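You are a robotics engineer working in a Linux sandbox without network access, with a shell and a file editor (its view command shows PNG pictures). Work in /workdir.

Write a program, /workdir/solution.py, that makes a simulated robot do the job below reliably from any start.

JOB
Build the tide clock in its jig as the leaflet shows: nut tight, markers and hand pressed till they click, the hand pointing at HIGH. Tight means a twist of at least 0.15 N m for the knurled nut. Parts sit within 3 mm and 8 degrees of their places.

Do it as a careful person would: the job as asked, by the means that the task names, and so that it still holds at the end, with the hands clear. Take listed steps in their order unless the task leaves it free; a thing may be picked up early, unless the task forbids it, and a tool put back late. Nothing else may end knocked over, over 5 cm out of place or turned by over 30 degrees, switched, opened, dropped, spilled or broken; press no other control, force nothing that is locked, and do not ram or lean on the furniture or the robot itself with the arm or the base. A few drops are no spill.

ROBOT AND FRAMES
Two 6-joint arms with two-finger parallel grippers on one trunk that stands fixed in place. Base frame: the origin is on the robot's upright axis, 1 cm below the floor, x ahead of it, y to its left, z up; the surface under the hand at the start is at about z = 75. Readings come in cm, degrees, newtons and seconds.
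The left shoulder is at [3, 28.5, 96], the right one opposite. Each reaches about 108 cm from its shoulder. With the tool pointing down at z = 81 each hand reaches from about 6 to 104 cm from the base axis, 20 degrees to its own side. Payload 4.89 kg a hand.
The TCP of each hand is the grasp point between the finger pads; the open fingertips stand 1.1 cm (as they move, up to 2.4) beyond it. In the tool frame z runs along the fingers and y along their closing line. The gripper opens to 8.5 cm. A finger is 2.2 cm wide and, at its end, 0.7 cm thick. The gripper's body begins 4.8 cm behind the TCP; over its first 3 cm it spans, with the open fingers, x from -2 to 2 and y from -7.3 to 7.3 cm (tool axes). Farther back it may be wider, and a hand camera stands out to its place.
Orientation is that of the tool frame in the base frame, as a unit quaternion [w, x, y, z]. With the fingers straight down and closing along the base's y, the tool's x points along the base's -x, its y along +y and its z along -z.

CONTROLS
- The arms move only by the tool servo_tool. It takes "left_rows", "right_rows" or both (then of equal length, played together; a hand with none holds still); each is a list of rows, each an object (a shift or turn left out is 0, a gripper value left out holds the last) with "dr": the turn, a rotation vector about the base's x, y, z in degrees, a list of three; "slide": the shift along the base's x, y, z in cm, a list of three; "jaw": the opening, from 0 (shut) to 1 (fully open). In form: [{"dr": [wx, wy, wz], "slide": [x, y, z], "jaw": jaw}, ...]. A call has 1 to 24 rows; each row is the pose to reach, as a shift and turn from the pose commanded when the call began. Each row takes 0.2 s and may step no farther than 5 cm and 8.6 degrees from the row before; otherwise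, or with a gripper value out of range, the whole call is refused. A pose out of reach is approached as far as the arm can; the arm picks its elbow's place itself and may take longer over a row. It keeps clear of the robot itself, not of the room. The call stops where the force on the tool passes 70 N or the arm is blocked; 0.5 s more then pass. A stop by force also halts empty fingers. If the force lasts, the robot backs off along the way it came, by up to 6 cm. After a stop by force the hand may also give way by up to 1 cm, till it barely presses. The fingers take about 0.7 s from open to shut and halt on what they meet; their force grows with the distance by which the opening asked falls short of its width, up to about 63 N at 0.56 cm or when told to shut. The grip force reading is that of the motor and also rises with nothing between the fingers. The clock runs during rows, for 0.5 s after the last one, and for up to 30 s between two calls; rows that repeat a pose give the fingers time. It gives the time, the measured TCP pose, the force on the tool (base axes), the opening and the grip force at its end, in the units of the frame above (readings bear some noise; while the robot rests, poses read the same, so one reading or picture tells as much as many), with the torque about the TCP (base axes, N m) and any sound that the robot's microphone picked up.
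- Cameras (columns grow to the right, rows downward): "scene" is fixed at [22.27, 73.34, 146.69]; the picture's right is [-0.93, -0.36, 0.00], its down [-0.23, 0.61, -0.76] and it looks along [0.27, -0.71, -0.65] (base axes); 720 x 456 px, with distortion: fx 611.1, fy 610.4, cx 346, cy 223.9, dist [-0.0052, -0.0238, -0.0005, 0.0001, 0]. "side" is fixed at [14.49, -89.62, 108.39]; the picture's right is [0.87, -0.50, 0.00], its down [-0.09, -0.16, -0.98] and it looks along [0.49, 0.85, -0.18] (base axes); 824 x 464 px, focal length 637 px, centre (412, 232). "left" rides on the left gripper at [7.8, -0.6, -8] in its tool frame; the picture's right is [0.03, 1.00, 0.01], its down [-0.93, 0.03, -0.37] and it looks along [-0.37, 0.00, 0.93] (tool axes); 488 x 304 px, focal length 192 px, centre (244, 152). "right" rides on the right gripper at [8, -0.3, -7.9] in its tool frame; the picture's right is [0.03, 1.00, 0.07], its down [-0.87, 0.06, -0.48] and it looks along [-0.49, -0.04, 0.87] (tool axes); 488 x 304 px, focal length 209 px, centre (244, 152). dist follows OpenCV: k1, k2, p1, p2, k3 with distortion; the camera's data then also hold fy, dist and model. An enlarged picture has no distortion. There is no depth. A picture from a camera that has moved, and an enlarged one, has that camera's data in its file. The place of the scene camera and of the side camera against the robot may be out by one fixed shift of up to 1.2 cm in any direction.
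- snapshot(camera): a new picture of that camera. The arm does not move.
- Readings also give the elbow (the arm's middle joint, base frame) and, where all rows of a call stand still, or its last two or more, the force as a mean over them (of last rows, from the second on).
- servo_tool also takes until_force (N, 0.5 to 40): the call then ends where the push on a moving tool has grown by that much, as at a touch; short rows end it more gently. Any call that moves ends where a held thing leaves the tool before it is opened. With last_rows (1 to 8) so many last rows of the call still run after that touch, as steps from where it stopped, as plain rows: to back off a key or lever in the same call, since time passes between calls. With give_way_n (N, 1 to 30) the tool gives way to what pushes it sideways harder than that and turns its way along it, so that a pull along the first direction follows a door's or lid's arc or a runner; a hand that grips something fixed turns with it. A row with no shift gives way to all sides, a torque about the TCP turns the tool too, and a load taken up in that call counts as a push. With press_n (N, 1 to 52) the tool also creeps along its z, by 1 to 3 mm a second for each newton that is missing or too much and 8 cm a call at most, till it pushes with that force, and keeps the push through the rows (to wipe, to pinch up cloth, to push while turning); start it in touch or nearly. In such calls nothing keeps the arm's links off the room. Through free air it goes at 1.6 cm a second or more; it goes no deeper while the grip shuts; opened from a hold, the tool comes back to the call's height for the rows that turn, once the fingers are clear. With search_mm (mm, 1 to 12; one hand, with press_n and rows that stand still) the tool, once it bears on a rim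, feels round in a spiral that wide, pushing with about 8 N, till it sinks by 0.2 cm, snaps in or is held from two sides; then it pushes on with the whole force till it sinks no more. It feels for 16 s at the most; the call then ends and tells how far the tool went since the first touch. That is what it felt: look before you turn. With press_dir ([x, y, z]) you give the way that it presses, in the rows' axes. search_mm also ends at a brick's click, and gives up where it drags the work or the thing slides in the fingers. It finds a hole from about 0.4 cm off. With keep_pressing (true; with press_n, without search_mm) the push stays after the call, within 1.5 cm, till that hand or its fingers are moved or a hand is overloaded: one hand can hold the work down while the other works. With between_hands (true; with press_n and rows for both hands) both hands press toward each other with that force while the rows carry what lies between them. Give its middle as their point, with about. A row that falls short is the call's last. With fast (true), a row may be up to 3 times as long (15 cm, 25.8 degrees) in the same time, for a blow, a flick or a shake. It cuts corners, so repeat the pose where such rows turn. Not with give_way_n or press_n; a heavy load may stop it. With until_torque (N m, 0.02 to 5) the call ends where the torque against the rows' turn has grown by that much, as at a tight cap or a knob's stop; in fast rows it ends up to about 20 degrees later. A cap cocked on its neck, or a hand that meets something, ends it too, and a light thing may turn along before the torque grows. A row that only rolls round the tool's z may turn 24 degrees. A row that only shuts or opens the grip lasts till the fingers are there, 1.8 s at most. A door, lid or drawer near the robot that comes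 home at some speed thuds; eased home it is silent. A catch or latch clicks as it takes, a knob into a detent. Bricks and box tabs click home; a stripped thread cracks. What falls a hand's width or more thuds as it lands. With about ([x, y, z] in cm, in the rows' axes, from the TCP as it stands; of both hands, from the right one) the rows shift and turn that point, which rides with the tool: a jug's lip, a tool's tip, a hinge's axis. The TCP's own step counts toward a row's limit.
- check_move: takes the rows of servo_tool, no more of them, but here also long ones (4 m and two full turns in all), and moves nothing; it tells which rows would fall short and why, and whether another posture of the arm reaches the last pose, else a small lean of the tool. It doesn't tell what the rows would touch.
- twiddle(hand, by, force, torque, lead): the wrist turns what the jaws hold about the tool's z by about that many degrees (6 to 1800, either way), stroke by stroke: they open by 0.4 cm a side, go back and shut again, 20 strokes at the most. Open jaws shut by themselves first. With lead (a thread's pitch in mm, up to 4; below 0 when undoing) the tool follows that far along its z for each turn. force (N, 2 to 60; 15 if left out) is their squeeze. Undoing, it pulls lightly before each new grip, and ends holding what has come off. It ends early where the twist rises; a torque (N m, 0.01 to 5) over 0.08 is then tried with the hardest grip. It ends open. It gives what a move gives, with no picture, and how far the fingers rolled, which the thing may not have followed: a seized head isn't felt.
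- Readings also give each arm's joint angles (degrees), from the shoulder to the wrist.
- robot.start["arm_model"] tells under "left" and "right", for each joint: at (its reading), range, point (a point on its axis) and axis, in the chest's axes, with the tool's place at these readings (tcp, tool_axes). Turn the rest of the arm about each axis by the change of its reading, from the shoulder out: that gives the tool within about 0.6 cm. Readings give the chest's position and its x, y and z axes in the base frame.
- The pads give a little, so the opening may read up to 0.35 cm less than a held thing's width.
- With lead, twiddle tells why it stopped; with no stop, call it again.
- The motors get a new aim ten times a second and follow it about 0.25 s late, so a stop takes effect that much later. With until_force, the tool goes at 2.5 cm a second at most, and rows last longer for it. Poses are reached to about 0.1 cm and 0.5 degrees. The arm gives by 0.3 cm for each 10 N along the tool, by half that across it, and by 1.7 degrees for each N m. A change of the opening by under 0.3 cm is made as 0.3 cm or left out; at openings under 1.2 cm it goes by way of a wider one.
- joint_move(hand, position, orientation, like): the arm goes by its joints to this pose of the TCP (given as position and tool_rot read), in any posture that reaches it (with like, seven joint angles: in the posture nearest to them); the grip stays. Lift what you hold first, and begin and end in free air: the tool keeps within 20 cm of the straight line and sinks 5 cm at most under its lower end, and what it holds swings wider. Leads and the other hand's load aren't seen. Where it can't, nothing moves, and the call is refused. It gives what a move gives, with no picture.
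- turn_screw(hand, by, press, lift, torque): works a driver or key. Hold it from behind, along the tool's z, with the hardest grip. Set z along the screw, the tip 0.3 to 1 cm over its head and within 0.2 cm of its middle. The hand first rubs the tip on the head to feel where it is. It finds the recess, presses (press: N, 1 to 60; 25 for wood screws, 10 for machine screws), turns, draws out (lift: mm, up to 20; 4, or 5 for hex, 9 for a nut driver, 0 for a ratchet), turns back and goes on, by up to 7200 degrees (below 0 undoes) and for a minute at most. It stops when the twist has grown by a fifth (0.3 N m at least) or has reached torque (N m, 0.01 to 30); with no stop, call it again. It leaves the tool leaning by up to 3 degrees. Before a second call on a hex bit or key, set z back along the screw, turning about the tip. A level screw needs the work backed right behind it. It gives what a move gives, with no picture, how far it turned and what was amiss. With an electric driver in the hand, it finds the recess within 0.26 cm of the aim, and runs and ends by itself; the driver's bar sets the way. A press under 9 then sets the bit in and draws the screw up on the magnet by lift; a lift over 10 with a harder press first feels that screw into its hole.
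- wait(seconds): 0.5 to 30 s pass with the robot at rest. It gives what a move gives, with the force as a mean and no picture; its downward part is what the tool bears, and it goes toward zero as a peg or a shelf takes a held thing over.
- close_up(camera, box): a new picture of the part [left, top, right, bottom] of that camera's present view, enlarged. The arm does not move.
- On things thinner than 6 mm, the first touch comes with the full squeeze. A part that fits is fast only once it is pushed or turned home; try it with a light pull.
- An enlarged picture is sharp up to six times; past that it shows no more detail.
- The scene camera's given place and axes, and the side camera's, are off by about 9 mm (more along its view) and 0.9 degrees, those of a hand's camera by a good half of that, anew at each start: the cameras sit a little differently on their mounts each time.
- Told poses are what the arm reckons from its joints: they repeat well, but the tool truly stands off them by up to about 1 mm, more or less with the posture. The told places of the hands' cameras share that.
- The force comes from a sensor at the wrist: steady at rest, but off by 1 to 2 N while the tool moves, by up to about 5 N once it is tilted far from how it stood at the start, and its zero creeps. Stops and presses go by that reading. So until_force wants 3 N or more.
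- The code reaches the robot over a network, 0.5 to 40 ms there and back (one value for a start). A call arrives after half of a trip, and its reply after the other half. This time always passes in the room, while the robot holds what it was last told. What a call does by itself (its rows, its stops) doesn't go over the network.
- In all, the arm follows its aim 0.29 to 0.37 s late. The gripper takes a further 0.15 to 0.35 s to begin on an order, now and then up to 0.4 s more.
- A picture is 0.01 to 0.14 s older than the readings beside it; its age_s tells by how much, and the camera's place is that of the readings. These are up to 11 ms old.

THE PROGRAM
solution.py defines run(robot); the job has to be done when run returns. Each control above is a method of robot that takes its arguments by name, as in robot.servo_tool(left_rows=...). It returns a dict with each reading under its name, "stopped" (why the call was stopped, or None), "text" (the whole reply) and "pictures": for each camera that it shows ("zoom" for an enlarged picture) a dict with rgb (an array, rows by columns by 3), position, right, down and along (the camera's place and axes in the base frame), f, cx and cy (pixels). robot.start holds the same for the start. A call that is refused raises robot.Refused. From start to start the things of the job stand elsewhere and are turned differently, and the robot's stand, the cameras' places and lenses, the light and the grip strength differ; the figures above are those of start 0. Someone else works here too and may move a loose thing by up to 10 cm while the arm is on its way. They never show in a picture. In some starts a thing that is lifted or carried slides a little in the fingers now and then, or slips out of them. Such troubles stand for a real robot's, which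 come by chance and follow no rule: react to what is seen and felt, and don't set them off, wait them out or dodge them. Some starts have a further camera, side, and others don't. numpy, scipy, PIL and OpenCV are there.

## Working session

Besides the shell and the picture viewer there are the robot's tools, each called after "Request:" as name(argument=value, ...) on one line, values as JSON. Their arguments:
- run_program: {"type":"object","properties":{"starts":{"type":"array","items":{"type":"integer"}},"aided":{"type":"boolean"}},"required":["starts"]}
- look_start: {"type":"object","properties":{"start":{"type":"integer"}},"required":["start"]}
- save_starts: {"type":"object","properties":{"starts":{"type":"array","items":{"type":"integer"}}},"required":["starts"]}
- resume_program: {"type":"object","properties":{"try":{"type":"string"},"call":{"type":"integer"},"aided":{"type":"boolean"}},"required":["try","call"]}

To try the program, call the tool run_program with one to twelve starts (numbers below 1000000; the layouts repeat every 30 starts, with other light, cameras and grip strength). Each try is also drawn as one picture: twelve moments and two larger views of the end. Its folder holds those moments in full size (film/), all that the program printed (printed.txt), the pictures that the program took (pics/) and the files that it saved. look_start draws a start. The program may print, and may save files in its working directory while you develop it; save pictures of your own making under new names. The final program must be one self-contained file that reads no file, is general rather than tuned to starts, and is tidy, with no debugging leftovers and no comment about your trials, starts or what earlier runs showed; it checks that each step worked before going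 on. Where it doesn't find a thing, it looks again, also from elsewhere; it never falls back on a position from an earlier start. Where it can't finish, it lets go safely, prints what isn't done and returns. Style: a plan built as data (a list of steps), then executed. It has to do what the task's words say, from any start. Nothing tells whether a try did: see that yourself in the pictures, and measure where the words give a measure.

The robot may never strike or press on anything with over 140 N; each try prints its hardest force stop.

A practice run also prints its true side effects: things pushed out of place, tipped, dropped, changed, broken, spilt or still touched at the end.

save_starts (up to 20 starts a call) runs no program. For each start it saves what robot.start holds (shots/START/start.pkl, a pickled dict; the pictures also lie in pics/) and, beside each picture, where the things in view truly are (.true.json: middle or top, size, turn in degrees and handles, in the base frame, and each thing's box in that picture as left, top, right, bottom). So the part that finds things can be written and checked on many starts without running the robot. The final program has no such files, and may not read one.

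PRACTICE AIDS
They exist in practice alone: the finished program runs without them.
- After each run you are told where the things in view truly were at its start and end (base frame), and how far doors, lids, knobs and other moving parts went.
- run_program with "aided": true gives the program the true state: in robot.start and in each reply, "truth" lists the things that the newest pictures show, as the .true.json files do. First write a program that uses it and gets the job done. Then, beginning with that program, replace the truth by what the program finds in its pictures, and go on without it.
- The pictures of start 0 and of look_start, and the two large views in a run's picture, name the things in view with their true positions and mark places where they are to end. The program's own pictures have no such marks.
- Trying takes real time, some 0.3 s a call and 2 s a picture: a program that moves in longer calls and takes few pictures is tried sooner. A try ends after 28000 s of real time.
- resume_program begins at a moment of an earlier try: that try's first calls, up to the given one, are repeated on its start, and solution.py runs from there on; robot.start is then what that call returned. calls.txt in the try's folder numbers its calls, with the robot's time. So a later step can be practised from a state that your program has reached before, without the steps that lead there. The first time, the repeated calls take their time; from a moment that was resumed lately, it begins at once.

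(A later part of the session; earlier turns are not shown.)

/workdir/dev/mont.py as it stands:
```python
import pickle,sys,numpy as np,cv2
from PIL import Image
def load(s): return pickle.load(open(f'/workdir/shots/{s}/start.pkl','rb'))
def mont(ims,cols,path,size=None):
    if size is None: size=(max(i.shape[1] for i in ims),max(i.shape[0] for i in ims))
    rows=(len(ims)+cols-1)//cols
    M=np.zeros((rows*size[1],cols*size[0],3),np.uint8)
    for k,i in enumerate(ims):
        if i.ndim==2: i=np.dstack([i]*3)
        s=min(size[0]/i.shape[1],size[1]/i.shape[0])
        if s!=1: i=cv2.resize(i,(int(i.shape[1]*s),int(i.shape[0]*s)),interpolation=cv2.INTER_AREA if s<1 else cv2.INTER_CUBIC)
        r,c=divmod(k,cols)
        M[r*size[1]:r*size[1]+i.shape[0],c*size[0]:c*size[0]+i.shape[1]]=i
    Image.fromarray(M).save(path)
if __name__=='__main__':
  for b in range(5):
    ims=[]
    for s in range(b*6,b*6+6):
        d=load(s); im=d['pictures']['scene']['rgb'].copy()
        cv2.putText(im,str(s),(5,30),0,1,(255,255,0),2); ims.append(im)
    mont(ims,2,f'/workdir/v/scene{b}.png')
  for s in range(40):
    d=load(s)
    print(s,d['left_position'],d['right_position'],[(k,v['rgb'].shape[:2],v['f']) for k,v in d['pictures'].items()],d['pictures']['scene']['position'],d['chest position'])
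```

Request:
run_program(starts=[0], aided=true)

```text
start 0: the program ran to its end; ended at 2 s after 20 calls; force stops 0; side effects: none; picture: runs/003_start0/film.png
truly, at the start (base frame, cm): clock movement middle [39.4, 19.2, 77.3], turned 13.0 degrees; tide dial middle [58.3, 31.4, 79.7], turned -14.0 degrees; dial washer middle [55.5, -9.3, 76.4], turned -176.0 degrees; sea glass marker middle [58.5, -22.4, 76.7], turned -84.0 degrees; sea glass marker middle [51.9, -21.8, 76.2], turned 117.0 degrees; sea glass marker middle [64.5, -29.4, 75.8], turned -3.0 degrees; sea glass marker middle [64.3, -14.8, 76.7], turned -51.0 degrees; sea glass marker middle [68.7, -15.6, 76.7], turned -166.0 degrees; sea glass marker middle [69.1, -4.2, 75.8], turned 69.0 degrees; sea glass marker middle [56.2, -15.4, 76.2], turned 2.0 degrees; sea glass marker middle [67.2, -24.0, 76.7], turned -150.0 degrees; sea glass marker middle [69.4, -11.4, 76.7], turned 20.0 degrees; sea glass marker middle [68.0, -19.8, 76.7], turned -25.0 degrees; sea glass marker middle [60.7, -9.9, 76.7], turned -138.0 degrees; sea glass marker middle [63.6, -19.0, 76.7], turned 121.0 degrees; knurled nut middle [41.9, -2.0, 75.4], turned 170.0 degrees
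truly, at the end (base frame, cm): clock movement middle [39.4, 19.2, 77.3], turned 13.0 degrees; tide dial middle [58.3, 31.4, 79.7], turned -14.0 degrees; dial washer middle [55.5, -9.3, 76.4], turned -176.0 degrees; sea glass marker middle [58.5, -22.4, 76.7], turned -84.0 degrees; sea glass marker middle [51.9, -21.8, 76.2], turned 117.0 degrees; sea glass marker middle [64.5, -29.4, 75.8], turned -3.0 degrees; sea glass marker middle [64.3, -14.8, 76.7], turned -51.0 degrees; sea glass marker middle [68.7, -15.6, 76.7], turned -166.0 degrees; sea glass marker middle [69.1, -4.2, 75.8], turned 69.0 degrees; sea glass marker middle [56.2, -15.4, 76.2], turned 2.0 degrees; sea glass marker middle [67.2, -24.0, 76.7], turned -150.0 degrees; sea glass marker middle [69.4, -11.4, 76.7], turned 20.0 degrees; sea glass marker middle [68.0, -19.8, 76.7], turned -25.0 degrees; sea glass marker middle [60.7, -9.9, 76.7], turned -138.0 degrees; sea glass marker middle [63.6, -19.0, 76.7], turned 121.0 degrees; knurled nut middle [41.9, -2.0, 75.4], turned 170.0 degrees
.4, -11.4, 76.7], 'size': [1.6, 1.6, 2.3], 'yaw': 20.0, 'tilt': 0, 'foot_top_z': [75.6, 77.8]}, {'name': 'sea glass marker', 'centre': [68.0, -19.8, 76.7], 'size': [1.6, 1.6, 2.3], 'yaw': -25.0, 'tilt': 0, 'foot_top_z': [75.6, 77.8]}, {'name': 'sea glass marker', 'centre': [60.7, -9.9, 76.7], 'size': [1.6, 1.6, 2.3], 'yaw': -138.0, 'tilt': 0, 'foot_top_z': [75.6, 77.8]}, {'name': 'sea glass marker', 'centre': [63.6, -19.0, 76.7], 'size': [1.6, 1.6, 2.3], 'yaw': 121.0, 'tilt': 0, 'foot_top_z': [75.6, 77.8]}, {'name': 'knurled nut', 'centre': [41.9, -2.0, 75.4], 'size': [2.1, 2.1, 0.9], 'yaw': 170.0, 'tilt': 0, 'foot_top_z': [75.0, 75.8]}]
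time_s: 1.7
left_position: [59.98, 7.96, 99.94]
left_tool_rot: [0.218, -0.003, 0.976, 0.0]
left_force: [0.5, -1.3, -1.1]
left_ft_torque: [0.16, -0.06, 0.09]
left_width: 8.5
left_grasp_force: 0.1
left_joint angles: [24.0, 14.2, 0.0, 105.3, 142.7, 100.0, 22.2]
left_elbow: [15.2, 37.1, 137.2]
right_position: [66.64, -43.89, 100.59]
right_tool_rot: [0.0, 0.0, 1.0, 0.0]
right_force: [-0.2, -0.6, -0.3]
right_ft_torque: [0.08, -0.03, 0.0]
right_width: 8.5
right_grasp_force: 0.1
right_joint angles: [-14.5, 16.2, 0.0, 91.7, 107.9, 90.0, -14.6]
right_elbow: [17.69, -44.29, 136.8]
left joints allow a turn about the tool's z of: [190.0, -150.0]
chest position: [0.0, -0.01, 95.98]
chest axes: [[1.0, -0.0001, 0.0], [0.0001, 1.0, 0.0], [0.0, 0.0, 1.0]] dict_keys(['stopped', 'text', 'time_s', 'left_position', 'left_tool_rot', 'left_force', 'left_ft_torque', 'left_width', 'left_grasp_force', 'left_joint angles', 'left_elbow', 'right_position', 'right_tool_rot', 'right_force', 'right_ft_torque', 'right_width', 'right_grasp_force', 'right_joint angles', 'right_elbow', "left joints allow a turn about the tool's z of", 'chest position', 'chest axes', 'truth', 'pictures']) dict_keys([])
taken dict_keys(['stopped', 'text', 'taken', 'truth', 'pictures'])
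4.34 times; it has an f, cx and cy of its own {'position': array([ 49.45,   7.23, 104.08]), 'right': array([-0.0244,  0.9994, -0.0244]), 'down': array([0.681 , 0.0345, 0.7315]), 'along': array([ 0.7319,  0.0012, -0.6814]), 'f': 834.9, 'cx': -542.1, 'cy': -121.6, 'age_s': 0.098, 'rgb': (304, 488, 3)}
1.56 times; it has an f, cx and cy of its own {'position': array([ 22.27,  73.34, 146.69]), 'right': array([-0.9333, -0.359 ,  0.    ]), 'down': array([-0.2345,  0.6097, -0.7572]), 'along': array([ 0.2719, -0.7067, -0.6532]), 'f': 955.3, 'cx': 592.2, 'cy': 305.1, 'age_s': 0.077, 'rgb': (456, 720, 3)}
```

```bash
cd /workdir && ls -R runs/003_start0; cat runs/003_start0/calls.txt; cat runs/003_start0/pics/*zoom*.json | head -c 600
```

```text
runs/003_start0:
calls.txt
film
film.png
pics
printed.txt
solution.py

runs/003_start0/film:
00_0s.png
01_0s.png
02_0s.png
03_0s.png
04_0s.png
05_0s.png
06_2s.png
07_2s.png
08_2s.png
09_2s.png
10_2s.png
11_2s.png

runs/003_start0/pics:
000_left.json
000_left.png
000_right.json
000_right.png
000_scene.json
000_scene.png
000_side.json
000_side.png
002_left.json
002_left.png
003_zoom.json
003_zoom.png
004_zoom.json
004_zoom.png
005_zoom.json
005_zoom.png
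006_zoom.json
006_zoom.png
007_zoom.json
007_zoom.png
008_zoom.json
008_zoom.png
009_zoom.json
009_zoom.png
010_zoom.json
010_zoom.png
011_zoom.json
011_zoom.png
012_zoom.json
012_zoom.png
013_zoom.json
013_zoom.png
014_zoom.json
014_zoom.png
015_zoom.json
015_zoom.png
016_zoom.json
016_zoom.png
017_zoom.json
017_zoom.png
018_zoom.json
018_zoom.png
019_zoom.json
019_zoom.png
020_zoom.json
020_zoom.png
1 1.7 s servo_tool
2 1.7 s snapshot
3 1.7 s close_up
4 1.7 s close_up
5 1.7 s close_up
6 1.7 s close_up
7 1.7 s close_up
8 1.7 s close_up
9 1.8 s close_up
10 1.8 s close_up
11 1.8 s close_up
12 1.8 s close_up
13 1.8 s close_up
14 1.8 s close_up
15 1.8 s close_up
16 1.8 s close_up
17 1.9 s close_up
18 1.9 s close_up
19 1.9 s close_up
20 1.9 s close_up
{"position": [49.45, 7.23, 104.08], "right": [-0.0247, 0.9994, -0.024], "down": [0.6814, 0.0344, 0.7311], "along": [0.7315, 0.0017, -0.6818], "f": 834.9, "cx": 630.5, "cy": 660.1, "age_s": 0.098}{"position": [49.45, 7.23, 104.08], "right": [-0.0246, 0.9994, -0.0241], "down": [0.6813, 0.0344, 0.7312], "along": [0.7316, 0.0016, -0.6818], "f": 834.9, "cx": 239.7, "cy": 660.1, "age_s": 0.085}{"position": [49.45, 7.23, 104.08], "right": [-0.0246, 0.9994, -0.0241], "down": [0.6813, 0.0344, 0.7312], "along": [0.7316, 0.0016, -0.6817], "f": 834.9, "cx": -151.2, "cy": 660.1, "age_s": 0.095}{"position":
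```

View /workdir/runs/003_start0/film.png

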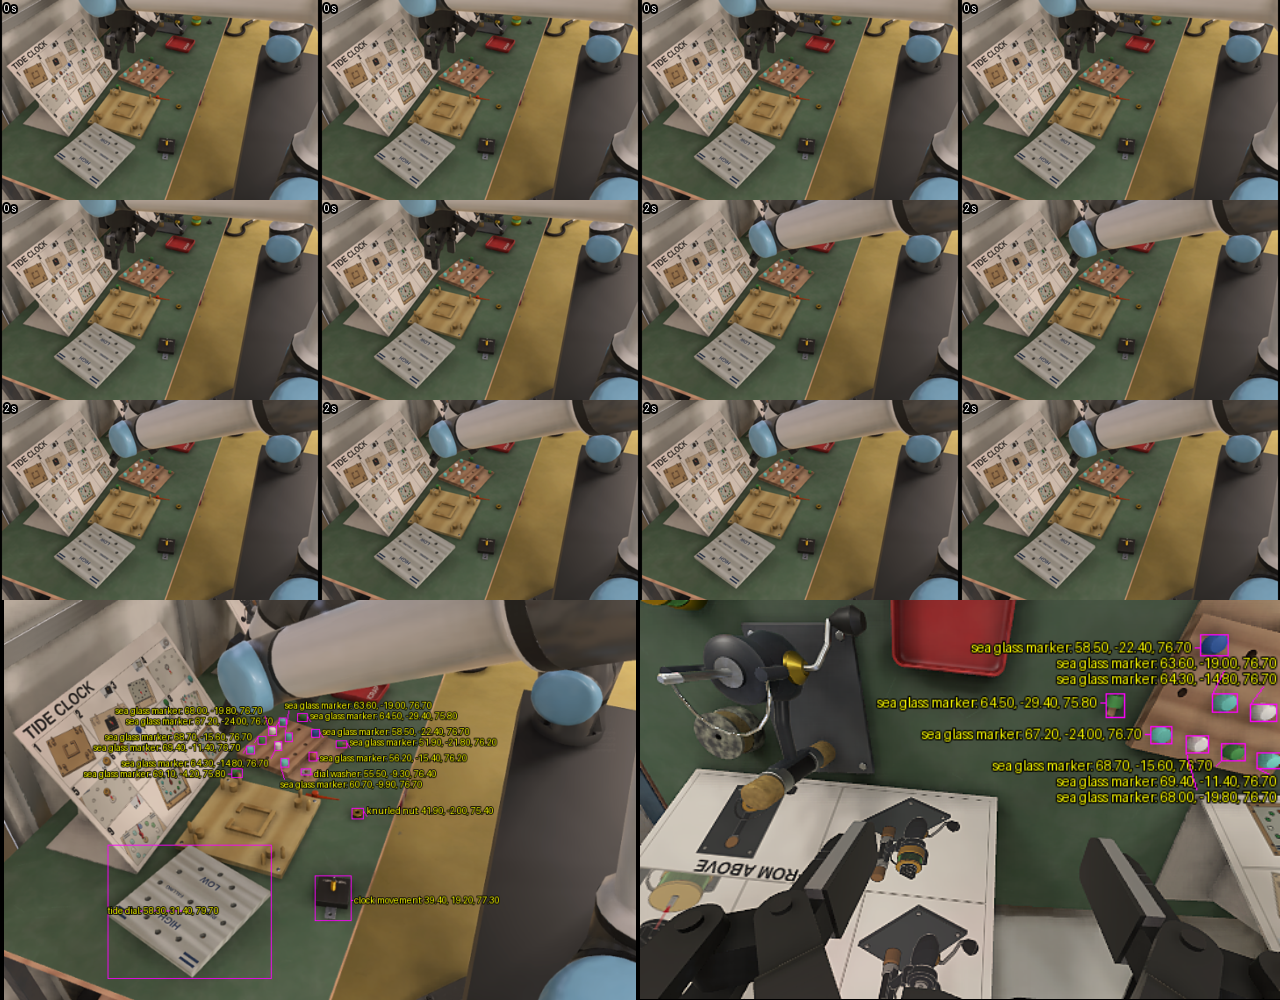

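```bash
cd /workdir && cat > dev/util.py <<'E'
import json,glob,numpy as np,cv2,os,sys
from PIL import Image
sys.path.insert(0,'/workdir/dev'); sys.path.insert(0,'/workdir')
from mont import mont,load
def lp(path):
    path=path.replace('.png','').replace('.json','')
    d=json.load(open(path+'.json'))
    for k in('position','right','down','along'): d[k]=np.array(d[k])
    d['rgb']=np.array(Image.open(path+'.png').convert('RGB')); d['name']=os.path.basename(path)
    return d
def pics(run,pat='*'):
    return [lp(p) for p in sorted(glob.glob(f'/workdir/runs/{run}/pics/{pat}.png'),key=lambda s:int(os.path.basename(s).split('_')[0]))]
def stitch(ps):
    f=ps[0]['f']
    x0=min(-p['cx']*f/p['f'] for p in ps);y0=min(-p['cy']*f/p['f'] for p in ps)
    x1=max((p['rgb'].shape[1]-p['cx'])*f/p['f'] for p in ps);y1=max((p['rgb'].shape[0]-p['cy'])*f/p['f'] for p in ps)
    M=np.zeros((int(y1-y0)+1,int(x1-x0)+1,3),np.uint8)
    for p in ps:
        s=f/p['f']
        A=np.array([[s,0,-p['cx']*s-x0],[0,s,-p['cy']*s-y0]])
        cv2.warpAffine(p['rgb'],A,M.shape[1::-1],dst=M,borderMode=cv2.BORDER_TRANSPARENT)
    return M
def save(a,name): Image.fromarray(np.ascontiguousarray(a)).save('/workdir/v/'+name)
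E
python3 -c "
import sys;sys.path.insert(0,'dev')
from util import *
ps=pics('003_start0','*zoom')
M=stitch(ps[:16]); print(M.shape); save(M[::-1,::-1],'leaf.png')"
```

```text
(1086, 1661, 3)
```

View /workdir/v/leaf.png

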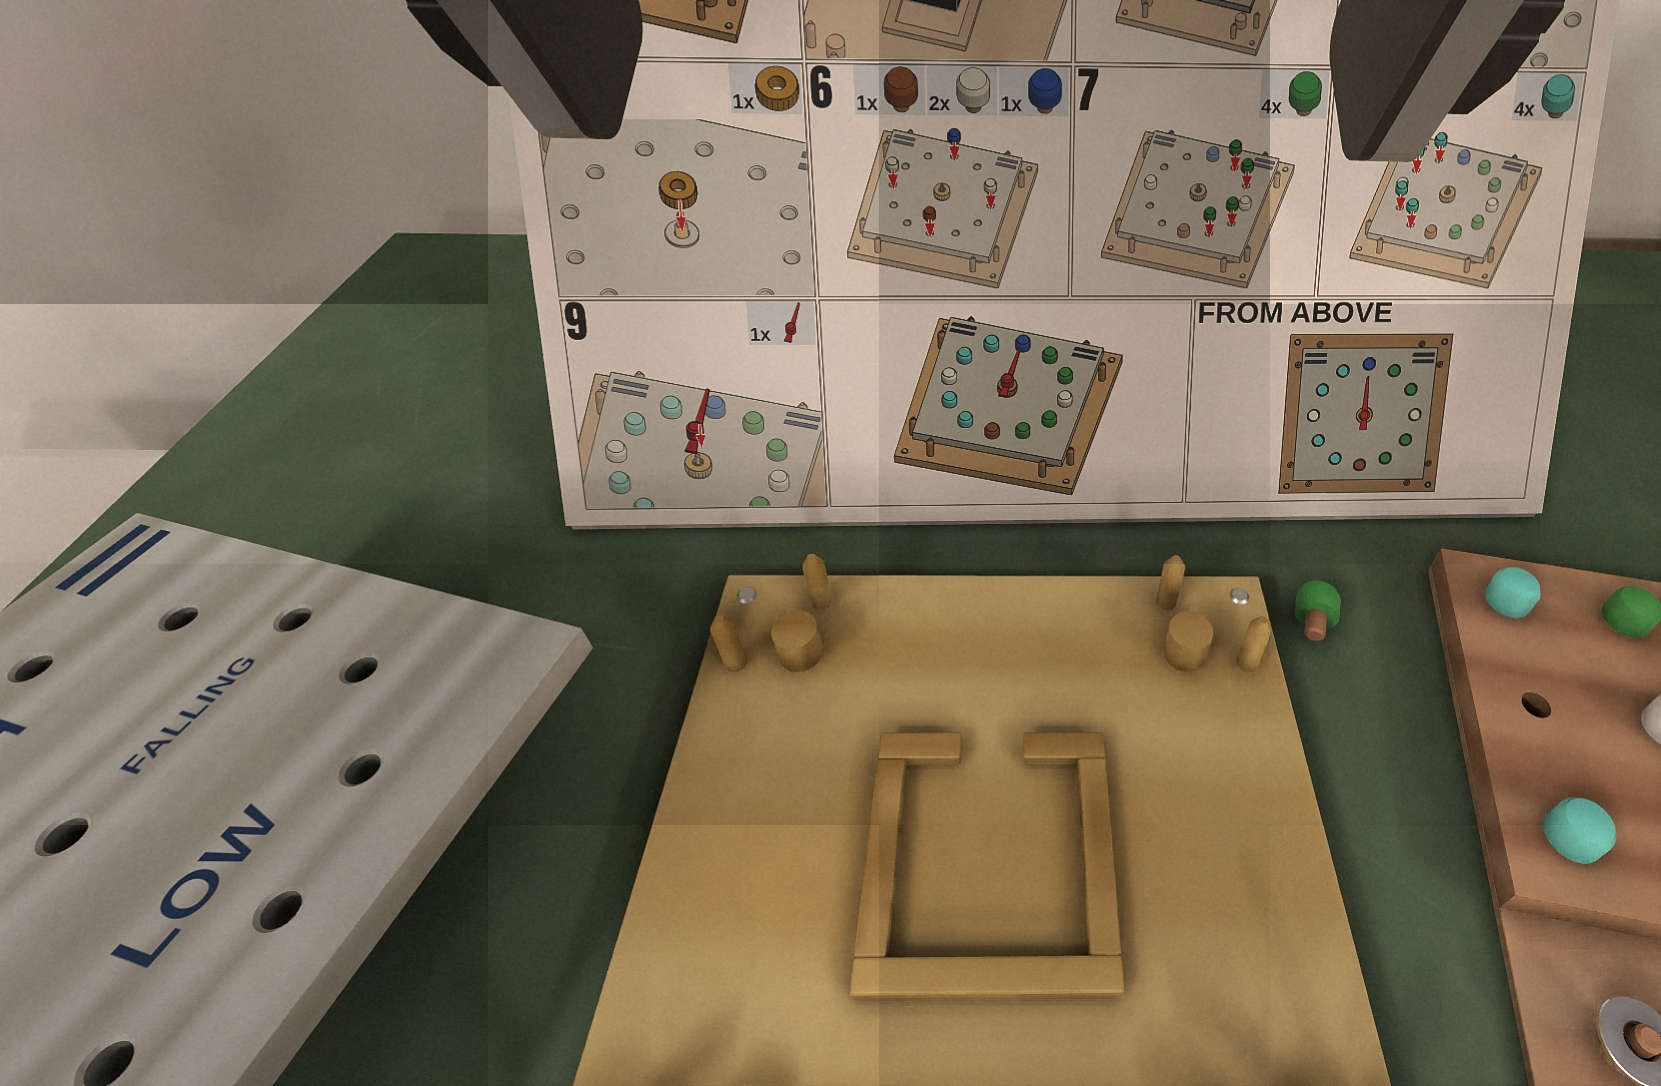

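```bash
cd /workdir && cat > dev/truths.py <<'E'
import json,glob
def truth(s):
    T={}
    for f in glob.glob(f'/workdir/shots/{s}/pics/*.true.json'):
        for t in json.load(open(f))['things']:
            T[(t['name'],tuple(t['centre']))]=t
    return list(T.values())
if __name__=='__main__':
  for s in range(40):
    T=truth(s)
    o=[]
    for t in sorted(T,key=lambda t:t['name']):
        if t['name']!='sea glass marker': o.append(f"{t['name'].split()[-1]} {t['centre']} y{t['yaw']:.0f} t{t['tilt']} {t['size']}")
    m=[t for t in T if t['name']=='sea glass marker']
    print(s,'; '.join(o))
    print('     ',len(m),{tuple(t['size']) for t in m},{t['centre'][2] for t in m if not t['tilt']},[(t['centre'],t['tilt']) for t in m if t['tilt']])
E
python3 dev/truths.py
```

```text
0 movement [39.4, 19.2, 77.3] y13 t0 [5.4, 7.7, 4.7]; washer [55.5, -9.3, 76.4] y-176 t0 [2.0, 2.0, 0.2]; nut [41.9, -2.0, 75.4] y170 t0 [2.1, 2.1, 0.9]; dial [58.3, 31.4, 79.7] y-14 t0 [17.4, 17.4, 1.2]
      12 {(1.6, 1.6, 2.3)} {76.7} [([51.9, -21.8, 76.2], 90), ([64.5, -29.4, 75.8], 90), ([69.1, -4.2, 75.8], 90), ([56.2, -15.4, 76.2], 90)]
1 movement [43.2, 17.7, 77.5] y84 t0 [6.0, 8.6, 5.2]; washer [47.6, -17.5, 76.5] y-27 t0 [2.2, 2.2, 0.2]; nut [47.3, -21.2, 75.8] y-8 t0 [2.3, 2.3, 1.0]; dial [64.6, 22.9, 79.9] y15 t0 [19.3, 19.3, 1.3]
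      12 {(1.8, 1.8, 2.5)} {76.8} [([73.5, -36.8, 75.8], 90), ([56.9, -40.6, 75.8], 90), ([71.0, -25.7, 75.8], 90), ([73.3, -9.3, 75.8], 90), ([83.4, -30.7, 75.8], 90)]
2 movement [28.0, 33.6, 76.1] y88 t0 [5.9, 8.5, 5.2]; washer [43.1, -3.9, 75.1] y165 t0 [2.2, 2.2, 0.2]; nut [32.2, -0.6, 74.0] y74 t0 [2.3, 2.3, 1.0]; dial [48.5, 38.8, 78.5] y-50 t0 [19.1, 19.1, 1.3]
      12 {(1.8, 1.8, 2.5)} {75.4} [([44.0, -0.2, 74.4], 90), ([69.0, -14.4, 74.4], 90), ([63.0, 4.3, 74.4], 90), ([64.2, -5.9, 74.4], 90), ([63.1, -23.7, 74.4], 90)]
3 movement [44.6, 18.4, 75.7] y-132 t0 [5.9, 8.4, 5.1]; washer [56.3, -13.9, 74.7] y-165 t0 [2.1, 2.1, 0.2]; nut [44.2, -15.1, 73.6] y157 t0 [2.2, 2.2, 0.9]; dial [57.8, 30.4, 78.0] y-91 t0 [18.8, 18.8, 1.3]
      12 {(1.8, 1.8, 2.5)} {75.0} [([78.0, -27.4, 74.0], 90), ([51.4, -22.6, 74.0], 90), ([76.7, -9.8, 74.0], 90), ([81.4, -23.2, 74.0], 90), ([71.0, -32.9, 74.0], 90)]
4 movement [46.4, -4.8, 76.6] y-8 t0 [5.5, 7.8, 4.8]; washer [56.0, -22.7, 75.7] y17 t0 [2.0, 2.0, 0.2]; nut [47.6, -24.1, 74.6] y17 t0 [2.1, 2.1, 0.9]; dial [60.8, 15.0, 79.1] y-41 t0 [17.6, 17.6, 1.2]
      12 {(1.7, 1.7, 2.3)} {75.9} [([84.2, -27.9, 75.0], 90), ([62.1, -43.4, 75.0], 90), ([65.5, -12.0, 75.0], 90), ([58.3, -32.3, 75.4], 90)]
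5 movement [35.0, 15.0, 77.3] y-20 t0 [5.8, 8.3, 5.1]; washer [37.9, -24.5, 76.3] y165 t0 [2.1, 2.1, 0.2]; nut [30.5, -21.5, 75.2] y-12 t0 [2.2, 2.2, 0.9]; dial [49.6, 14.8, 79.7] y-86 t0 [18.7, 18.7, 1.2]
      12 {(1.8, 1.8, 2.4)} {76.6} [([60.5, -38.2, 75.6], 90), ([60.4, -18.4, 75.6], 90), ([61.2, -34.0, 75.6], 90), ([45.7, -21.6, 75.6], 90), ([51.1, -46.1, 75.6], 90)]
6 movement [35.3, 21.2, 77.5] y-67 t0 [6.0, 8.6, 5.2]; washer [42.2, -24.6, 76.5] y-161 t0 [2.2, 2.2, 0.2]; nut [32.5, -12.8, 75.4] y-154 t0 [2.3, 2.3, 1.0]; dial [51.5, 19.8, 79.8] y88 t0 [19.3, 19.3, 1.3]
      12 {(1.8, 1.8, 2.5)} {76.8} [([38.4, -4.8, 75.8], 90), ([57.6, -45.1, 75.8], 90), ([65.3, -24.7, 75.8], 90), ([52.6, -42.5, 75.8], 90)]
7 movement [39.1, 25.0, 76.1] y143 t0 [6.0, 8.5, 5.2]; washer [49.2, -8.7, 75.1] y-8 t0 [2.2, 2.2, 0.2]; nut [48.0, -12.0, 74.4] y48 t0 [2.3, 2.3, 1.0]; dial [58.6, 32.5, 78.4] y-82 t0 [19.2, 19.2, 1.3]
      12 {(1.8, 1.8, 2.5)} {75.4} [([70.9, -26.7, 74.3], 90), ([72.2, 5.5, 74.4], 90), ([73.6, -12.2, 74.4], 90), ([68.9, -11.6, 74.4], 90)]
8 movement [37.4, 5.8, 75.8] y124 t0 [5.8, 8.3, 5.1]; washer [45.7, -24.1, 74.8] y-11 t0 [2.1, 2.1, 0.2]; nut [46.6, -27.4, 74.2] y49 t0 [2.2, 2.2, 0.9]; dial [53.6, 13.6, 78.4] y-90 t0 [18.7, 18.7, 1.2]
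      12 {(1.8, 1.8, 2.4)} {75.1} [([73.6, -34.2, 74.2], 90), ([63.8, -19.0, 74.2], 90), ([68.8, -32.3, 74.2], 90), ([45.5, -17.8, 74.4], 121), ([69.7, -40.1, 74.2], 90)]
9 movement [37.7, 16.9, 75.6] y-130 t0 [5.7, 8.1, 4.9]; washer [46.6, -14.3, 74.6] y174 t0 [2.1, 2.1, 0.2]; nut [44.1, -23.7, 74.0] y-90 t0 [2.2, 2.2, 0.9]; dial [57.7, 18.2, 78.1] y21 t0 [18.2, 18.2, 1.2]
      12 {(1.7, 1.7, 2.4)} {74.9} [([51.9, -39.5, 74.0], 90), ([61.6, -34.9, 74.0], 90), ([69.5, -30.4, 74.0], 90), ([65.8, -38.2, 73.9], 90)]
10 movement [47.0, 24.9, 76.5] y-167 t0 [5.7, 8.2, 5.0]; washer [49.6, -12.0, 75.6] y-150 t0 [2.1, 2.1, 0.2]; nut [52.4, -17.1, 74.9] y-156 t0 [2.2, 2.2, 0.9]; dial [65.1, 28.1, 79.0] y-172 t0 [18.4, 18.4, 1.2]
      12 {(1.7, 1.7, 2.4)} {75.9} [([57.7, -34.4, 74.9], 90), ([49.9, -31.0, 74.9], 90), ([79.2, -21.3, 74.9], 90), ([73.4, -20.7, 74.9], 90), ([73.6, -25.2, 74.9], 90)]
11 movement [37.2, 15.6, 77.5] y14 t0 [5.7, 8.1, 5.0]; washer [45.6, -2.8, 76.5] y170 t0 [2.1, 2.1, 0.2]; nut [46.2, -8.5, 75.9] y105 t0 [2.2, 2.2, 0.9]; dial [47.4, 36.1, 80.0] y-172 t0 [18.3, 18.3, 1.2]
      12 {(1.7, 1.7, 2.4)} {76.8} [([67.4, -10.5, 75.9], 90), ([67.8, 5.0, 75.9], 90), ([44.8, 3.0, 75.8], 90), ([74.5, -13.6, 75.9], 90)]
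12 movement [31.6, 5.8, 76.5] y-92 t0 [5.2, 7.5, 4.6]; washer [47.3, -12.6, 75.6] y-180 t0 [1.9, 1.9, 0.2]; nut [40.3, -18.9, 74.7] y-81 t0 [2.0, 2.0, 0.8]; dial [44.2, 36.6, 79.1] y-8 t0 [16.8, 16.8, 1.1]
      12 {(1.6, 1.6, 2.2)} {75.9} [([47.5, -7.2, 75.0], 90), ([70.8, -28.8, 75.0], 90), ([65.2, -9.9, 75.0], 90), ([75.1, -19.6, 75.0], 90), ([65.4, -17.7, 75.0], 90)]
13 movement [31.7, -4.4, 76.3] y-84 t0 [5.5, 7.8, 4.8]; washer [42.1, -10.2, 75.4] y-165 t0 [2.0, 2.0, 0.2]; nut [34.6, -13.0, 74.4] y104 t0 [2.1, 2.1, 0.9]; dial [36.1, 32.7, 78.9] y-74 t0 [17.6, 17.6, 1.2]
      12 {(1.7, 1.7, 2.3)} {75.6} [([43.9, -5.7, 74.7], 90), ([56.6, -33.4, 74.7], 90), ([66.2, -11.5, 74.7], 90), ([63.4, -17.2, 74.7], 90), ([53.2, -29.2, 74.7], 90)]
14 movement [41.5, 14.8, 76.3] y163 t0 [5.5, 7.9, 4.8]; washer [45.5, -9.0, 75.3] y7 t0 [2.0, 2.0, 0.2]; nut [46.8, -10.7, 74.7] y26 t0 [2.1, 2.1, 0.9]; dial [55.8, 28.3, 78.8] y68 t0 [17.7, 17.7, 1.2]
      12 {(1.7, 1.7, 2.3)} {75.6} [([71.3, -14.9, 74.7], 90), ([38.8, -12.4, 74.7], 90), ([75.8, -20.6, 74.7], 90), ([69.5, -6.6, 74.7], 90), ([55.7, -2.2, 74.7], 90), ([63.6, -26.8, 74.7], 90)]
15 movement [28.5, 8.2, 76.2] y88 t0 [5.9, 8.4, 5.1]; washer [39.6, -23.3, 75.3] y19 t0 [2.1, 2.1, 0.2]; nut [25.3, -21.6, 74.2] y-122 t0 [2.2, 2.2, 0.9]; dial [46.7, 12.6, 78.5] y-83 t0 [18.9, 18.9, 1.3]
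      12 {(1.8, 1.8, 2.5)} {75.6} [([47.6, -16.9, 74.5], 90), ([62.5, -38.3, 74.6], 90), ([29.6, -29.1, 74.6], 90), ([60.5, -19.2, 74.6], 90), ([61.9, -32.9, 74.6], 90), ([53.0, -17.7, 74.9], 180), ([46.0, -45.0, 74.6], 90)]
16 movement [43.6, 8.3, 76.6] y168 t0 [5.4, 7.7, 4.7]; washer [57.6, -5.9, 75.7] y-178 t0 [1.9, 1.9, 0.2]; nut [42.5, -4.6, 74.7] y-27 t0 [2.0, 2.0, 0.9]; dial [60.5, 28.6, 79.3] y-62 t0 [17.2, 17.2, 1.1]
      12 {(1.6, 1.6, 2.3)} {76.0} [([74.9, -28.9, 75.1], 90), ([64.5, -1.5, 75.1], 90), ([82.5, -23.2, 75.1], 90)]
17 movement [35.7, 32.0, 75.8] y-65 t0 [5.3, 7.5, 4.6]; washer [48.1, -4.4, 74.9] y-169 t0 [1.9, 1.9, 0.2]; nut [36.2, -5.3, 74.0] y-133 t0 [2.0, 2.0, 0.8]; dial [52.9, 28.9, 78.3] y134 t0 [16.9, 16.9, 1.1]
      12 {(1.6, 1.6, 2.2)} {75.2} [([41.0, 5.3, 74.3], 90), ([58.8, -31.3, 74.3], 90), ([41.5, -24.6, 74.3], 90), ([67.2, -1.6, 74.3], 90), ([47.8, -10.0, 74.7], 90), ([69.2, -17.7, 74.3], 90), ([70.4, -12.8, 74.3], 90), ([65.8, -27.6, 74.3], 90)]
18 movement [44.5, 27.8, 76.1] y176 t0 [5.5, 7.9, 4.8]; washer [57.3, -1.9, 75.2] y-22 t0 [2.0, 2.0, 0.2]; nut [49.4, 3.9, 74.1] y87 t0 [2.1, 2.1, 0.9]; dial [61.8, 37.5, 78.5] y172 t0 [17.8, 17.8, 1.2]
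      12 {(1.7, 1.7, 2.3)} {75.4} [([66.5, -22.2, 74.5], 90), ([57.2, -23.9, 74.5], 90), ([79.4, -11.5, 74.5], 90), ([68.5, 2.3, 74.5], 90), ([46.2, 13.1, 74.5], 90), ([73.3, -23.0, 74.5], 90)]
19 movement [34.0, 22.7, 76.8] y72 t0 [5.6, 8.0, 4.9]; washer [28.0, -18.0, 75.9] y1 t0 [2.0, 2.0, 0.2]; nut [29.4, -27.6, 75.2] y-38 t0 [2.1, 2.1, 0.9]; dial [52.0, 22.7, 79.4] y-176 t0 [18.1, 18.1, 1.2]
      12 {(1.7, 1.7, 2.4)} {76.2} [([46.0, -38.2, 75.2], 90), ([59.7, -36.8, 75.2], 90), ([49.9, -15.4, 75.2], 90), ([57.1, -11.8, 75.2], 90), ([49.7, -27.9, 75.2], 90)]
20 movement [40.8, 26.2, 75.9] y60 t0 [6.0, 8.6, 5.3]; washer [48.0, -17.1, 74.9] y-35 t0 [2.2, 2.2, 0.2]; nut [37.9, -23.3, 73.8] y110 t0 [2.3, 2.3, 1.0]; dial [59.8, 24.0, 78.1] y-95 t0 [19.4, 19.4, 1.3]
      12 {(1.8, 1.8, 2.5)} {75.2} [([50.0, -39.8, 74.2], 90), ([60.1, -42.0, 74.2], 90), ([56.6, -14.5, 74.6], 180), ([61.6, -13.9, 74.5], 120), ([53.7, -13.9, 74.2], 90), ([71.0, -28.2, 74.2], 90)]
21 movement [37.1, -6.9, 76.1] y25 t0 [5.4, 7.7, 4.7]; washer [45.4, -18.1, 75.2] y25 t0 [2.0, 2.0, 0.2]; nut [37.2, -21.5, 74.2] y-137 t0 [2.1, 2.1, 0.9]; dial [47.4, 26.5, 78.8] y52 t0 [17.4, 17.4, 1.2]
      12 {(1.6, 1.6, 2.3)} {75.4} [([63.8, -34.4, 74.5], 90), ([50.9, -34.6, 74.5], 90), ([62.3, -10.1, 74.5], 90), ([46.1, -26.5, 74.9], 90), ([55.8, -35.0, 74.5], 90)]
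22 movement [40.7, 14.0, 77.3] y151 t0 [6.0, 8.6, 5.3]; washer [41.3, -29.3, 76.3] y-20 t0 [2.2, 2.2, 0.2]; nut [42.0, -38.9, 75.6] y-45 t0 [2.3, 2.3, 1.0]; dial [57.8, 19.1, 79.7] y-9 t0 [19.4, 19.4, 1.3]
      12 {(1.8, 1.8, 2.5)} {76.6, 76.0} [([65.2, -47.9, 75.6], 90), ([35.6, -47.3, 75.6], 90), ([64.7, -34.9, 75.6], 90), ([43.5, -34.3, 76.0], 90), ([62.7, -25.7, 75.6], 90), ([46.8, -52.0, 75.6], 90)]
23 movement [36.4, 11.2, 77.3] y-81 t0 [5.3, 7.6, 4.6]; washer [46.7, -0.7, 76.4] y24 t0 [1.9, 1.9, 0.2]; nut [33.7, -5.0, 75.4] y-1 t0 [2.0, 2.0, 0.9]; dial [41.2, 45.3, 80.0] y-60 t0 [17.1, 17.1, 1.1]
      12 {(1.6, 1.6, 2.2)} {76.6} [([51.8, -20.7, 75.7], 90), ([52.1, -16.2, 75.7], 90), ([68.3, -9.0, 75.7], 90), ([57.4, 6.5, 75.7], 90), ([63.7, 10.2, 75.7], 90), ([49.9, 5.8, 75.7], 90)]
24 movement [33.0, 23.1, 77.0] y-179 t0 [5.4, 7.7, 4.7]; washer [47.5, -7.7, 76.1] y-163 t0 [2.0, 2.0, 0.2]; nut [47.4, -10.1, 75.5] y-168 t0 [2.1, 2.1, 0.9]; dial [50.5, 29.1, 79.4] y-176 t0 [17.4, 17.4, 1.2]
      12 {(1.6, 1.6, 2.3)} {76.4} [([50.5, -1.9, 75.4], 90), ([78.1, -16.5, 75.5], 90), ([52.9, -24.1, 75.5], 90), ([67.7, -13.4, 75.5], 90), ([65.7, -0.3, 75.5], 90), ([66.7, -4.2, 75.5], 90)]
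25 movement [25.5, 16.9, 76.2] y-16 t0 [5.4, 7.7, 4.7]; washer [30.5, -3.7, 75.3] y-167 t0 [1.9, 1.9, 0.2]; nut [30.5, -7.3, 74.6] y20 t0 [2.0, 2.0, 0.9]; dial [45.8, 31.1, 78.6] y11 t0 [17.3, 17.3, 1.2]
      12 {(1.6, 1.6, 2.3)} {75.5} [([47.2, -27.2, 74.6], 90), ([58.0, 5.9, 74.6], 90), ([53.5, -10.9, 74.6], 90), ([52.0, -0.7, 74.6], 90), ([56.3, -0.8, 74.6], 90)]
26 movement [54.2, 31.8, 76.2] y36 t0 [5.6, 8.0, 4.9]; washer [59.6, -12.8, 75.3] y7 t0 [2.0, 2.0, 0.2]; nut [53.4, -14.4, 74.2] y0 t0 [2.1, 2.1, 0.9]; dial [70.4, 23.9, 78.6] y-153 t0 [18.0, 18.0, 1.2]
      12 {(1.7, 1.7, 2.4)} {75.6} [([51.9, -3.3, 74.6], 90), ([69.7, -35.0, 74.6], 90), ([66.0, -31.4, 74.6], 90), ([79.6, -11.3, 74.6], 90), ([77.0, -26.5, 74.6], 90), ([66.9, -8.4, 74.6], 90), ([82.2, -22.7, 74.6], 90)]
27 movement [69.9, 29.2, 76.2] y-24 t0 [5.7, 8.2, 5.0]; washer [75.9, -13.3, 75.3] y160 t0 [2.1, 2.1, 0.2]; nut [61.4, -2.6, 74.2] y129 t0 [2.2, 2.2, 0.9]; dial [84.7, 36.0, 78.7] y-170 t0 [18.4, 18.4, 1.2]
      12 {(1.7, 1.7, 2.4)} {75.5} [([66.6, -6.5, 74.6], 90), ([88.3, -5.6, 74.6], 90), ([77.9, -5.4, 74.6], 90), ([74.8, -19.0, 75.0], 90)]
28 movement [36.0, 35.9, 75.6] y-100 t0 [5.6, 8.0, 4.9]; washer [38.2, -3.8, 74.6] y171 t0 [2.0, 2.0, 0.2]; nut [32.1, 2.4, 73.6] y92 t0 [2.1, 2.1, 0.9]; dial [51.2, 28.7, 77.9] y90 t0 [18.1, 18.1, 1.2]
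      12 {(1.7, 1.7, 2.4)} {74.9} [([58.5, -25.7, 74.0], 90), ([42.3, -27.5, 74.0], 90), ([63.0, -13.0, 74.0], 90), ([58.1, -0.5, 74.0], 90), ([58.3, -9.5, 74.0], 90), ([58.1, 4.7, 74.2], 119), ([70.6, -18.4, 73.9], 90)]
29 movement [47.2, 22.5, 75.7] y65 t0 [5.5, 7.8, 4.8]; washer [54.6, -12.4, 74.7] y-161 t0 [2.0, 2.0, 0.2]; nut [42.1, -6.1, 73.7] y26 t0 [2.1, 2.1, 0.9]; dial [62.7, 26.1, 78.1] y-121 t0 [17.6, 17.6, 1.2]
      12 {(1.7, 1.7, 2.3)} {75.0} [([59.0, -3.0, 74.1], 90), ([82.6, -21.2, 74.1], 90), ([76.8, -7.3, 74.1], 90), ([64.7, -4.8, 74.1], 90), ([77.9, -17.0, 74.1], 90), ([63.7, -31.6, 74.1], 90)]
30 movement [39.4, 19.2, 77.3] y13 t0 [5.4, 7.7, 4.7]; washer [55.5, -9.3, 76.4] y-175 t0 [2.0, 2.0, 0.2]; nut [41.9, -2.0, 75.4] y170 t0 [2.1, 2.1, 0.9]; dial [58.3, 31.4, 79.7] y-14 t0 [17.4, 17.4, 1.2]
      12 {(1.6, 1.6, 2.3)} {76.7} [([51.9, -21.8, 76.2], 90), ([64.5, -29.4, 75.8], 90), ([69.1, -3.9, 75.8], 90), ([56.2, -15.4, 76.2], 90)]
31 movement [43.2, 17.7, 77.5] y84 t0 [6.0, 8.6, 5.2]; washer [47.6, -17.5, 76.5] y-27 t0 [2.2, 2.2, 0.2]; nut [47.3, -21.2, 75.8] y-8 t0 [2.3, 2.3, 1.0]; dial [64.6, 22.9, 79.9] y15 t0 [19.3, 19.3, 1.3]
      12 {(1.8, 1.8, 2.5)} {76.8} [([73.5, -36.8, 75.8], 90), ([56.9, -40.6, 75.8], 90), ([71.0, -25.7, 75.8], 90), ([73.3, -9.3, 75.8], 90), ([83.1, -30.7, 75.8], 90)]
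32 movement [28.0, 33.6, 76.1] y88 t0 [5.9, 8.5, 5.2]; washer [43.1, -3.9, 75.1] y165 t0 [2.2, 2.2, 0.2]; nut [32.2, -0.6, 74.0] y74 t0 [2.3, 2.3, 1.0]; dial [48.5, 38.8, 78.5] y-50 t0 [19.1, 19.1, 1.3]
      12 {(1.8, 1.8, 2.5)} {75.4} [([45.0, -0.3, 74.4], 90), ([69.0, -14.4, 74.4], 90), ([63.0, 4.3, 74.4], 90), ([64.2, -5.9, 74.4], 90), ([63.1, -23.7, 74.4], 90)]
33 movement [44.6, 18.4, 75.7] y-132 t0 [5.9, 8.4, 5.1]; washer [56.3, -13.9, 74.7] y-165 t0 [2.1, 2.1, 0.2]; nut [44.2, -15.1, 73.6] y157 t0 [2.2, 2.2, 0.9]; dial [57.8, 30.4, 78.0] y-91 t0 [18.8, 18.8, 1.3]
      12 {(1.8, 1.8, 2.5)} {75.0} [([78.0, -27.4, 74.0], 90), ([51.4, -22.6, 74.0], 90), ([76.7, -9.8, 74.0], 90), ([81.4, -23.2, 74.0], 90), ([71.0, -32.9, 74.0], 90)]
34 movement [46.4, -4.8, 76.6] y-8 t0 [5.5, 7.8, 4.8]; washer [56.0, -22.7, 75.7] y17 t0 [2.0, 2.0, 0.2]; nut [47.6, -24.1, 74.6] y17 t0 [2.1, 2.1, 0.9]; dial [60.8, 14.9, 79.1] y-41 t0 [17.6, 17.6, 1.2]
      12 {(1.7, 1.7, 2.3)} {75.9} [([84.3, -28.1, 75.0], 90), ([62.1, -43.4, 75.0], 90), ([65.5, -12.1, 75.0], 90), ([58.3, -32.3, 75.4], 90)]
35 movement [35.0, 15.0, 77.3] y-20 t0 [5.8, 8.3, 5.1]; washer [37.9, -24.5, 76.3] y165 t0 [2.1, 2.1, 0.2]; nut [30.5, -21.5, 75.2] y-12 t0 [2.2, 2.2, 0.9]; dial [49.6, 14.8, 79.7] y-86 t0 [18.7, 18.7, 1.2]
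      12 {(1.8, 1.8, 2.4)} {76.6} [([60.4, -38.2, 75.6], 90), ([59.2, -17.6, 75.6], 90), ([61.2, -34.0, 75.6], 90), ([46.3, -20.3, 75.6], 90), ([51.1, -46.1, 75.6], 90)]
36 movement [35.3, 21.2, 77.5] y-67 t0 [6.0, 8.6, 5.2]; washer [42.2, -24.6, 76.5] y-161 t0 [2.2, 2.2, 0.2]; nut [32.5, -12.8, 75.4] y-154 t0 [2.3, 2.3, 1.0]; dial [51.5, 19.8, 79.8] y88 t0 [19.3, 19.3, 1.3]
      12 {(1.8, 1.8, 2.5)} {76.8} [([38.4, -4.8, 75.8], 90), ([57.6, -45.1, 75.8], 90), ([65.3, -24.7, 75.8], 90), ([52.6, -42.5, 75.8], 90)]
37 movement [39.1, 25.0, 76.1] y143 t0 [6.0, 8.5, 5.2]; washer [49.2, -8.7, 75.1] y-8 t0 [2.2, 2.2, 0.2]; nut [48.0, -12.0, 74.4] y48 t0 [2.3, 2.3, 1.0]; dial [58.6, 32.5, 78.4] y-82 t0 [19.2, 19.2, 1.3]
      12 {(1.8, 1.8, 2.5)} {75.4} [([71.0, -26.5, 74.3], 90), ([72.2, 5.5, 74.4], 90), ([73.6, -12.2, 74.4], 90), ([68.9, -11.6, 74.4], 90)]
38 movement [37.4, 5.8, 75.8] y124 t0 [5.8, 8.3, 5.1]; washer [45.7, -24.1, 74.8] y-11 t0 [2.1, 2.1, 0.2]; nut [46.6, -27.4, 74.2] y49 t0 [2.2, 2.2, 0.9]; dial [53.6, 13.6, 78.4] y-90 t0 [18.7, 18.7, 1.2]
      12 {(1.8, 1.8, 2.4)} {75.1} [([73.6, -34.2, 74.2], 90), ([63.8, -19.0, 74.2], 90), ([68.8, -32.3, 74.2], 90), ([45.5, -17.7, 74.4], 122), ([69.7, -40.1, 74.2], 90)]
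39 movement [37.7, 16.9, 75.6] y-130 t0 [5.7, 8.1, 4.9]; washer [46.6, -14.3, 74.6] y174 t0 [2.1, 2.1, 0.2]; nut [44.1, -23.7, 74.0] y-90 t0 [2.2, 2.2, 0.9]; dial [57.7, 18.2, 78.1] y21 t0 [18.2, 18.2, 1.2]
      12 {(1.7, 1.7, 2.4)} {74.9} [([51.9, -39.5, 74.0], 90), ([61.6, -34.9, 74.0], 90), ([69.5, -30.4, 74.0], 90), ([66.2, -38.1, 73.9], 90)]
```

```bash
cd /workdir && mkdir -p src && cat > dev/base0.py <<'E'
import numpy as np, cv2, pickle
from scipy.spatial.transform import Rotation as Rot
UP=np.array([0,0,1.])
def unit(v): v=np.asarray(v,float); return v/np.linalg.norm(v)
def rv(v): return Rot.from_rotvec(v,degrees=True).as_matrix()
def rz(a): return rv([0,0,a])
def ry(a): return rv([0,a,0])
def rx(a): return rv([a,0,0])
DOWN=np.diag([-1.,1,-1])
def tool(yaw=0,pitch=0,roll=0):
    "pitch>0: camera goes up (fingers point back under the camera side)"
    return rz(yaw)@ry(pitch)@rx(roll)@DOWN
def q2R(q): return Rot.from_quat([q[1],q[2],q[3],q[0]]).as_matrix()
LOG=[]
class Arm:
    def __init__(s,bot,side):
        s.bot=bot;s.side=side
        p=bot.st['pictures'][side] if side in bot.st.get('pictures',{}) else bot.robot.snapshot(camera=side)['pictures'][side]
        s.camR=s.R.T@np.array([p['right'],p['down'],p['along']]).T
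        s.camp=s.R.T@(p['position']-s.p); s.f=p['f']
    @property
    def p(s): return np.array(s.bot.st[s.side+'_position'])
    @property
    def R(s): return q2R(s.bot.st[s.side+'_tool_rot'])
    @property
    def F(s): return np.array(s.bot.st[s.side+'_force'])
    @property
    def w(s): return s.bot.st[s.side+'_width']
    def rows(s,p=None,R=None,jaw=None,v=4.,w=8.,n=1):
        d=np.zeros(3) if p is None else np.array(p)-s.p
        r=np.zeros(3) if R is None else Rot.from_matrix(R@s.R.T).as_rotvec(degrees=True)
        n=int(max(n,np.ceil(np.linalg.norm(d)/v),np.ceil(np.linalg.norm(r)/w)))
        n=min(n,23)
        rows=[dict(slide=(d*k/n).tolist(),dr=(r*k/n).tolist()) for k in list(range(1,n+1))+[n]]
        if jaw is not None:
            for x in rows: x['jaw']=jaw/8.5
        return rows
    def go(s,p=None,R=None,jaw=None,v=4.,w=8.,n=1,**kw):
        return s.bot.call('servo_tool',**{s.side+'_rows':s.rows(p,R,jaw,v,w,n)},**kw)
    def jaw(s,w): return s.bot.call('servo_tool',**{s.side+'_rows':[dict(jaw=w/8.5)]})
    def aim(s,X,R,dist,up=12):
        d=s.camR@rx(up)@np.array([0,0,1.])
        return np.array(X)-R@(s.camp+d*dist)
    def view(s,X,R,dist,size,up=12):
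        s.go(s.aim(X,R,dist,up),R); return s.zoom(X,size)
    def zoom(s,X,size):
        c=s.camR.T@(s.R.T@(np.array(X)-s.p)-s.camp)
        u,v=244+s.f*c[0]/c[2],152+s.f*c[1]/c[2]
        h=min(152,max(25.4,s.f*size/2/c[2])); w=h*488/304
        u=np.clip(u,w,488-w);v=np.clip(v,h,304-h)
        return s.box([u-w,v-h,u+w,v+h])
    def box(s,b):
        r=s.bot.robot.close_up(camera=s.side,box=[float(x) for x in b]); s.bot.n+=1
        LOG.append((s.bot.n,s.side,s.p,s.R,s.w,s.camp,s.camR,s.bot.st[s.side+'_joint angles'])); pickle.dump(LOG,open('log.pkl','wb'))
        s.bot.truth=r.get('truth'); return r['pictures']['zoom']
    def tiles(s,n,rows=None):
        return [s.box([488*i/n,304*j/n,488*(i+1)/n,304*(j+1)/n]) for j in range(rows or n) for i in range(n)]
class Bot:
    def __init__(s,robot):
        s.robot=robot;s.st=robot.start;s.n=0;s.L=Arm(s,'left');s.Rt=Arm(s,'right');s.truth=robot.start.get('truth');s.verbose=False
    def call(s,name,**kw):
        r=getattr(s.robot,name)(**kw); s.st=r; s.n+=1
        extra={k:v for k,v in r.items() if not k.startswith(('left_','right_','chest','left j','right j')) and k not in('text','pictures','truth','time_s') and v is not None}
        if extra or s.verbose:
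            print(s.n,name,'t',r['time_s'],extra)
            for a in (s.L,s.Rt):
                if a.side+'_rows' in kw or kw.get('hand')==a.side: print('    ',a.side,a.p,'F',a.F,'T',r[a.side+'_ft_torque'],'w',a.w,r[a.side+'_grasp_force'])
        return r
def T(tr,name): return [t for t in tr if name in t['name']]
E
cat > dev/e1.py <<'E'
def run(robot):
    b=Bot(robot);L,R=b.L,b.Rt;tr=b.truth
    d=np.array(T(tr,'tide dial')[0]['centre'])+[0,0,.6]
    m=np.array(T(tr,'movement')[0]['centre'])
    R.go([55,-45,105])
    for yaw,pitch in [(0,10),(80,10),(160,10),(80,45),(0,-20),(-80,10),(-60,45),(0,45)]:
        L.view(d,tool(yaw,pitch),27,19); print(b.n,'dial',yaw,pitch)
    J=np.array([59,8,76.])
    for yaw,pitch in [(0,10),(60,-15),(-60,-15),(0,-30)]:
        L.go(L.aim(J,tool(yaw,pitch),28),tool(yaw,pitch))
        for dx in(-6,6):
            for dy in (-6,6): L.zoom(J+[dx,dy,0],13)
        print(b.n,'jig',yaw,pitch)
    for yaw,pitch in [(0,10),(0,-35),(-80,-35)]:
        L.view(m,tool(yaw,pitch),20,10,up=0); print(b.n,'mov',yaw,pitch)
    L.go([50,30,105],tool())
    K=np.array([61,-16,76.5])
    for yaw,pitch in [(0,10),(-80,10),(-150,10),(-70,45),(0,-20),(80,10),(60,45),(0,45)]:
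        R.view(K,tool(yaw,pitch),27,21); print(b.n,'rack',yaw,pitch)
    for nm,X in [('washer',[55.5,-9.3,76.4]),('nut',[41.9,-2,75.4]),('hand',[49.5,-4.5,75.4]),('mk',[56.2,-15.4,76.2]),('mk2',[64.5,-29.4,75.8]),('mk3',[60.7,-9.9,77])]:
        for yaw,pitch in [(0,20),(0,-35),(80,-35)]:
            R.view(X,tool(yaw,pitch),20,9 if nm=='hand' else 5,up=0); print(b.n,nm,yaw,pitch)
    R.go([50,-12,100],tool())
    G=np.array([48,-12,106.])
    L.go([50,35,106],tool(-90,-40))
    L.go(L.aim(G,tool(-90,-65),40,0),tool(-90,-65))
    for yaw in (0,90):
        R.go([50,-12,100],tool(yaw))
        for w in (8.5,2.5,0):
            R.jaw(w); L.zoom(G+[0,0,4],36);L.zoom([50,-12,101],11); print(b.n,'grip',yaw,w,R.p,R.w)
E
cat dev/base0.py dev/e1.py > solution.py
```

```text
(no output)
```

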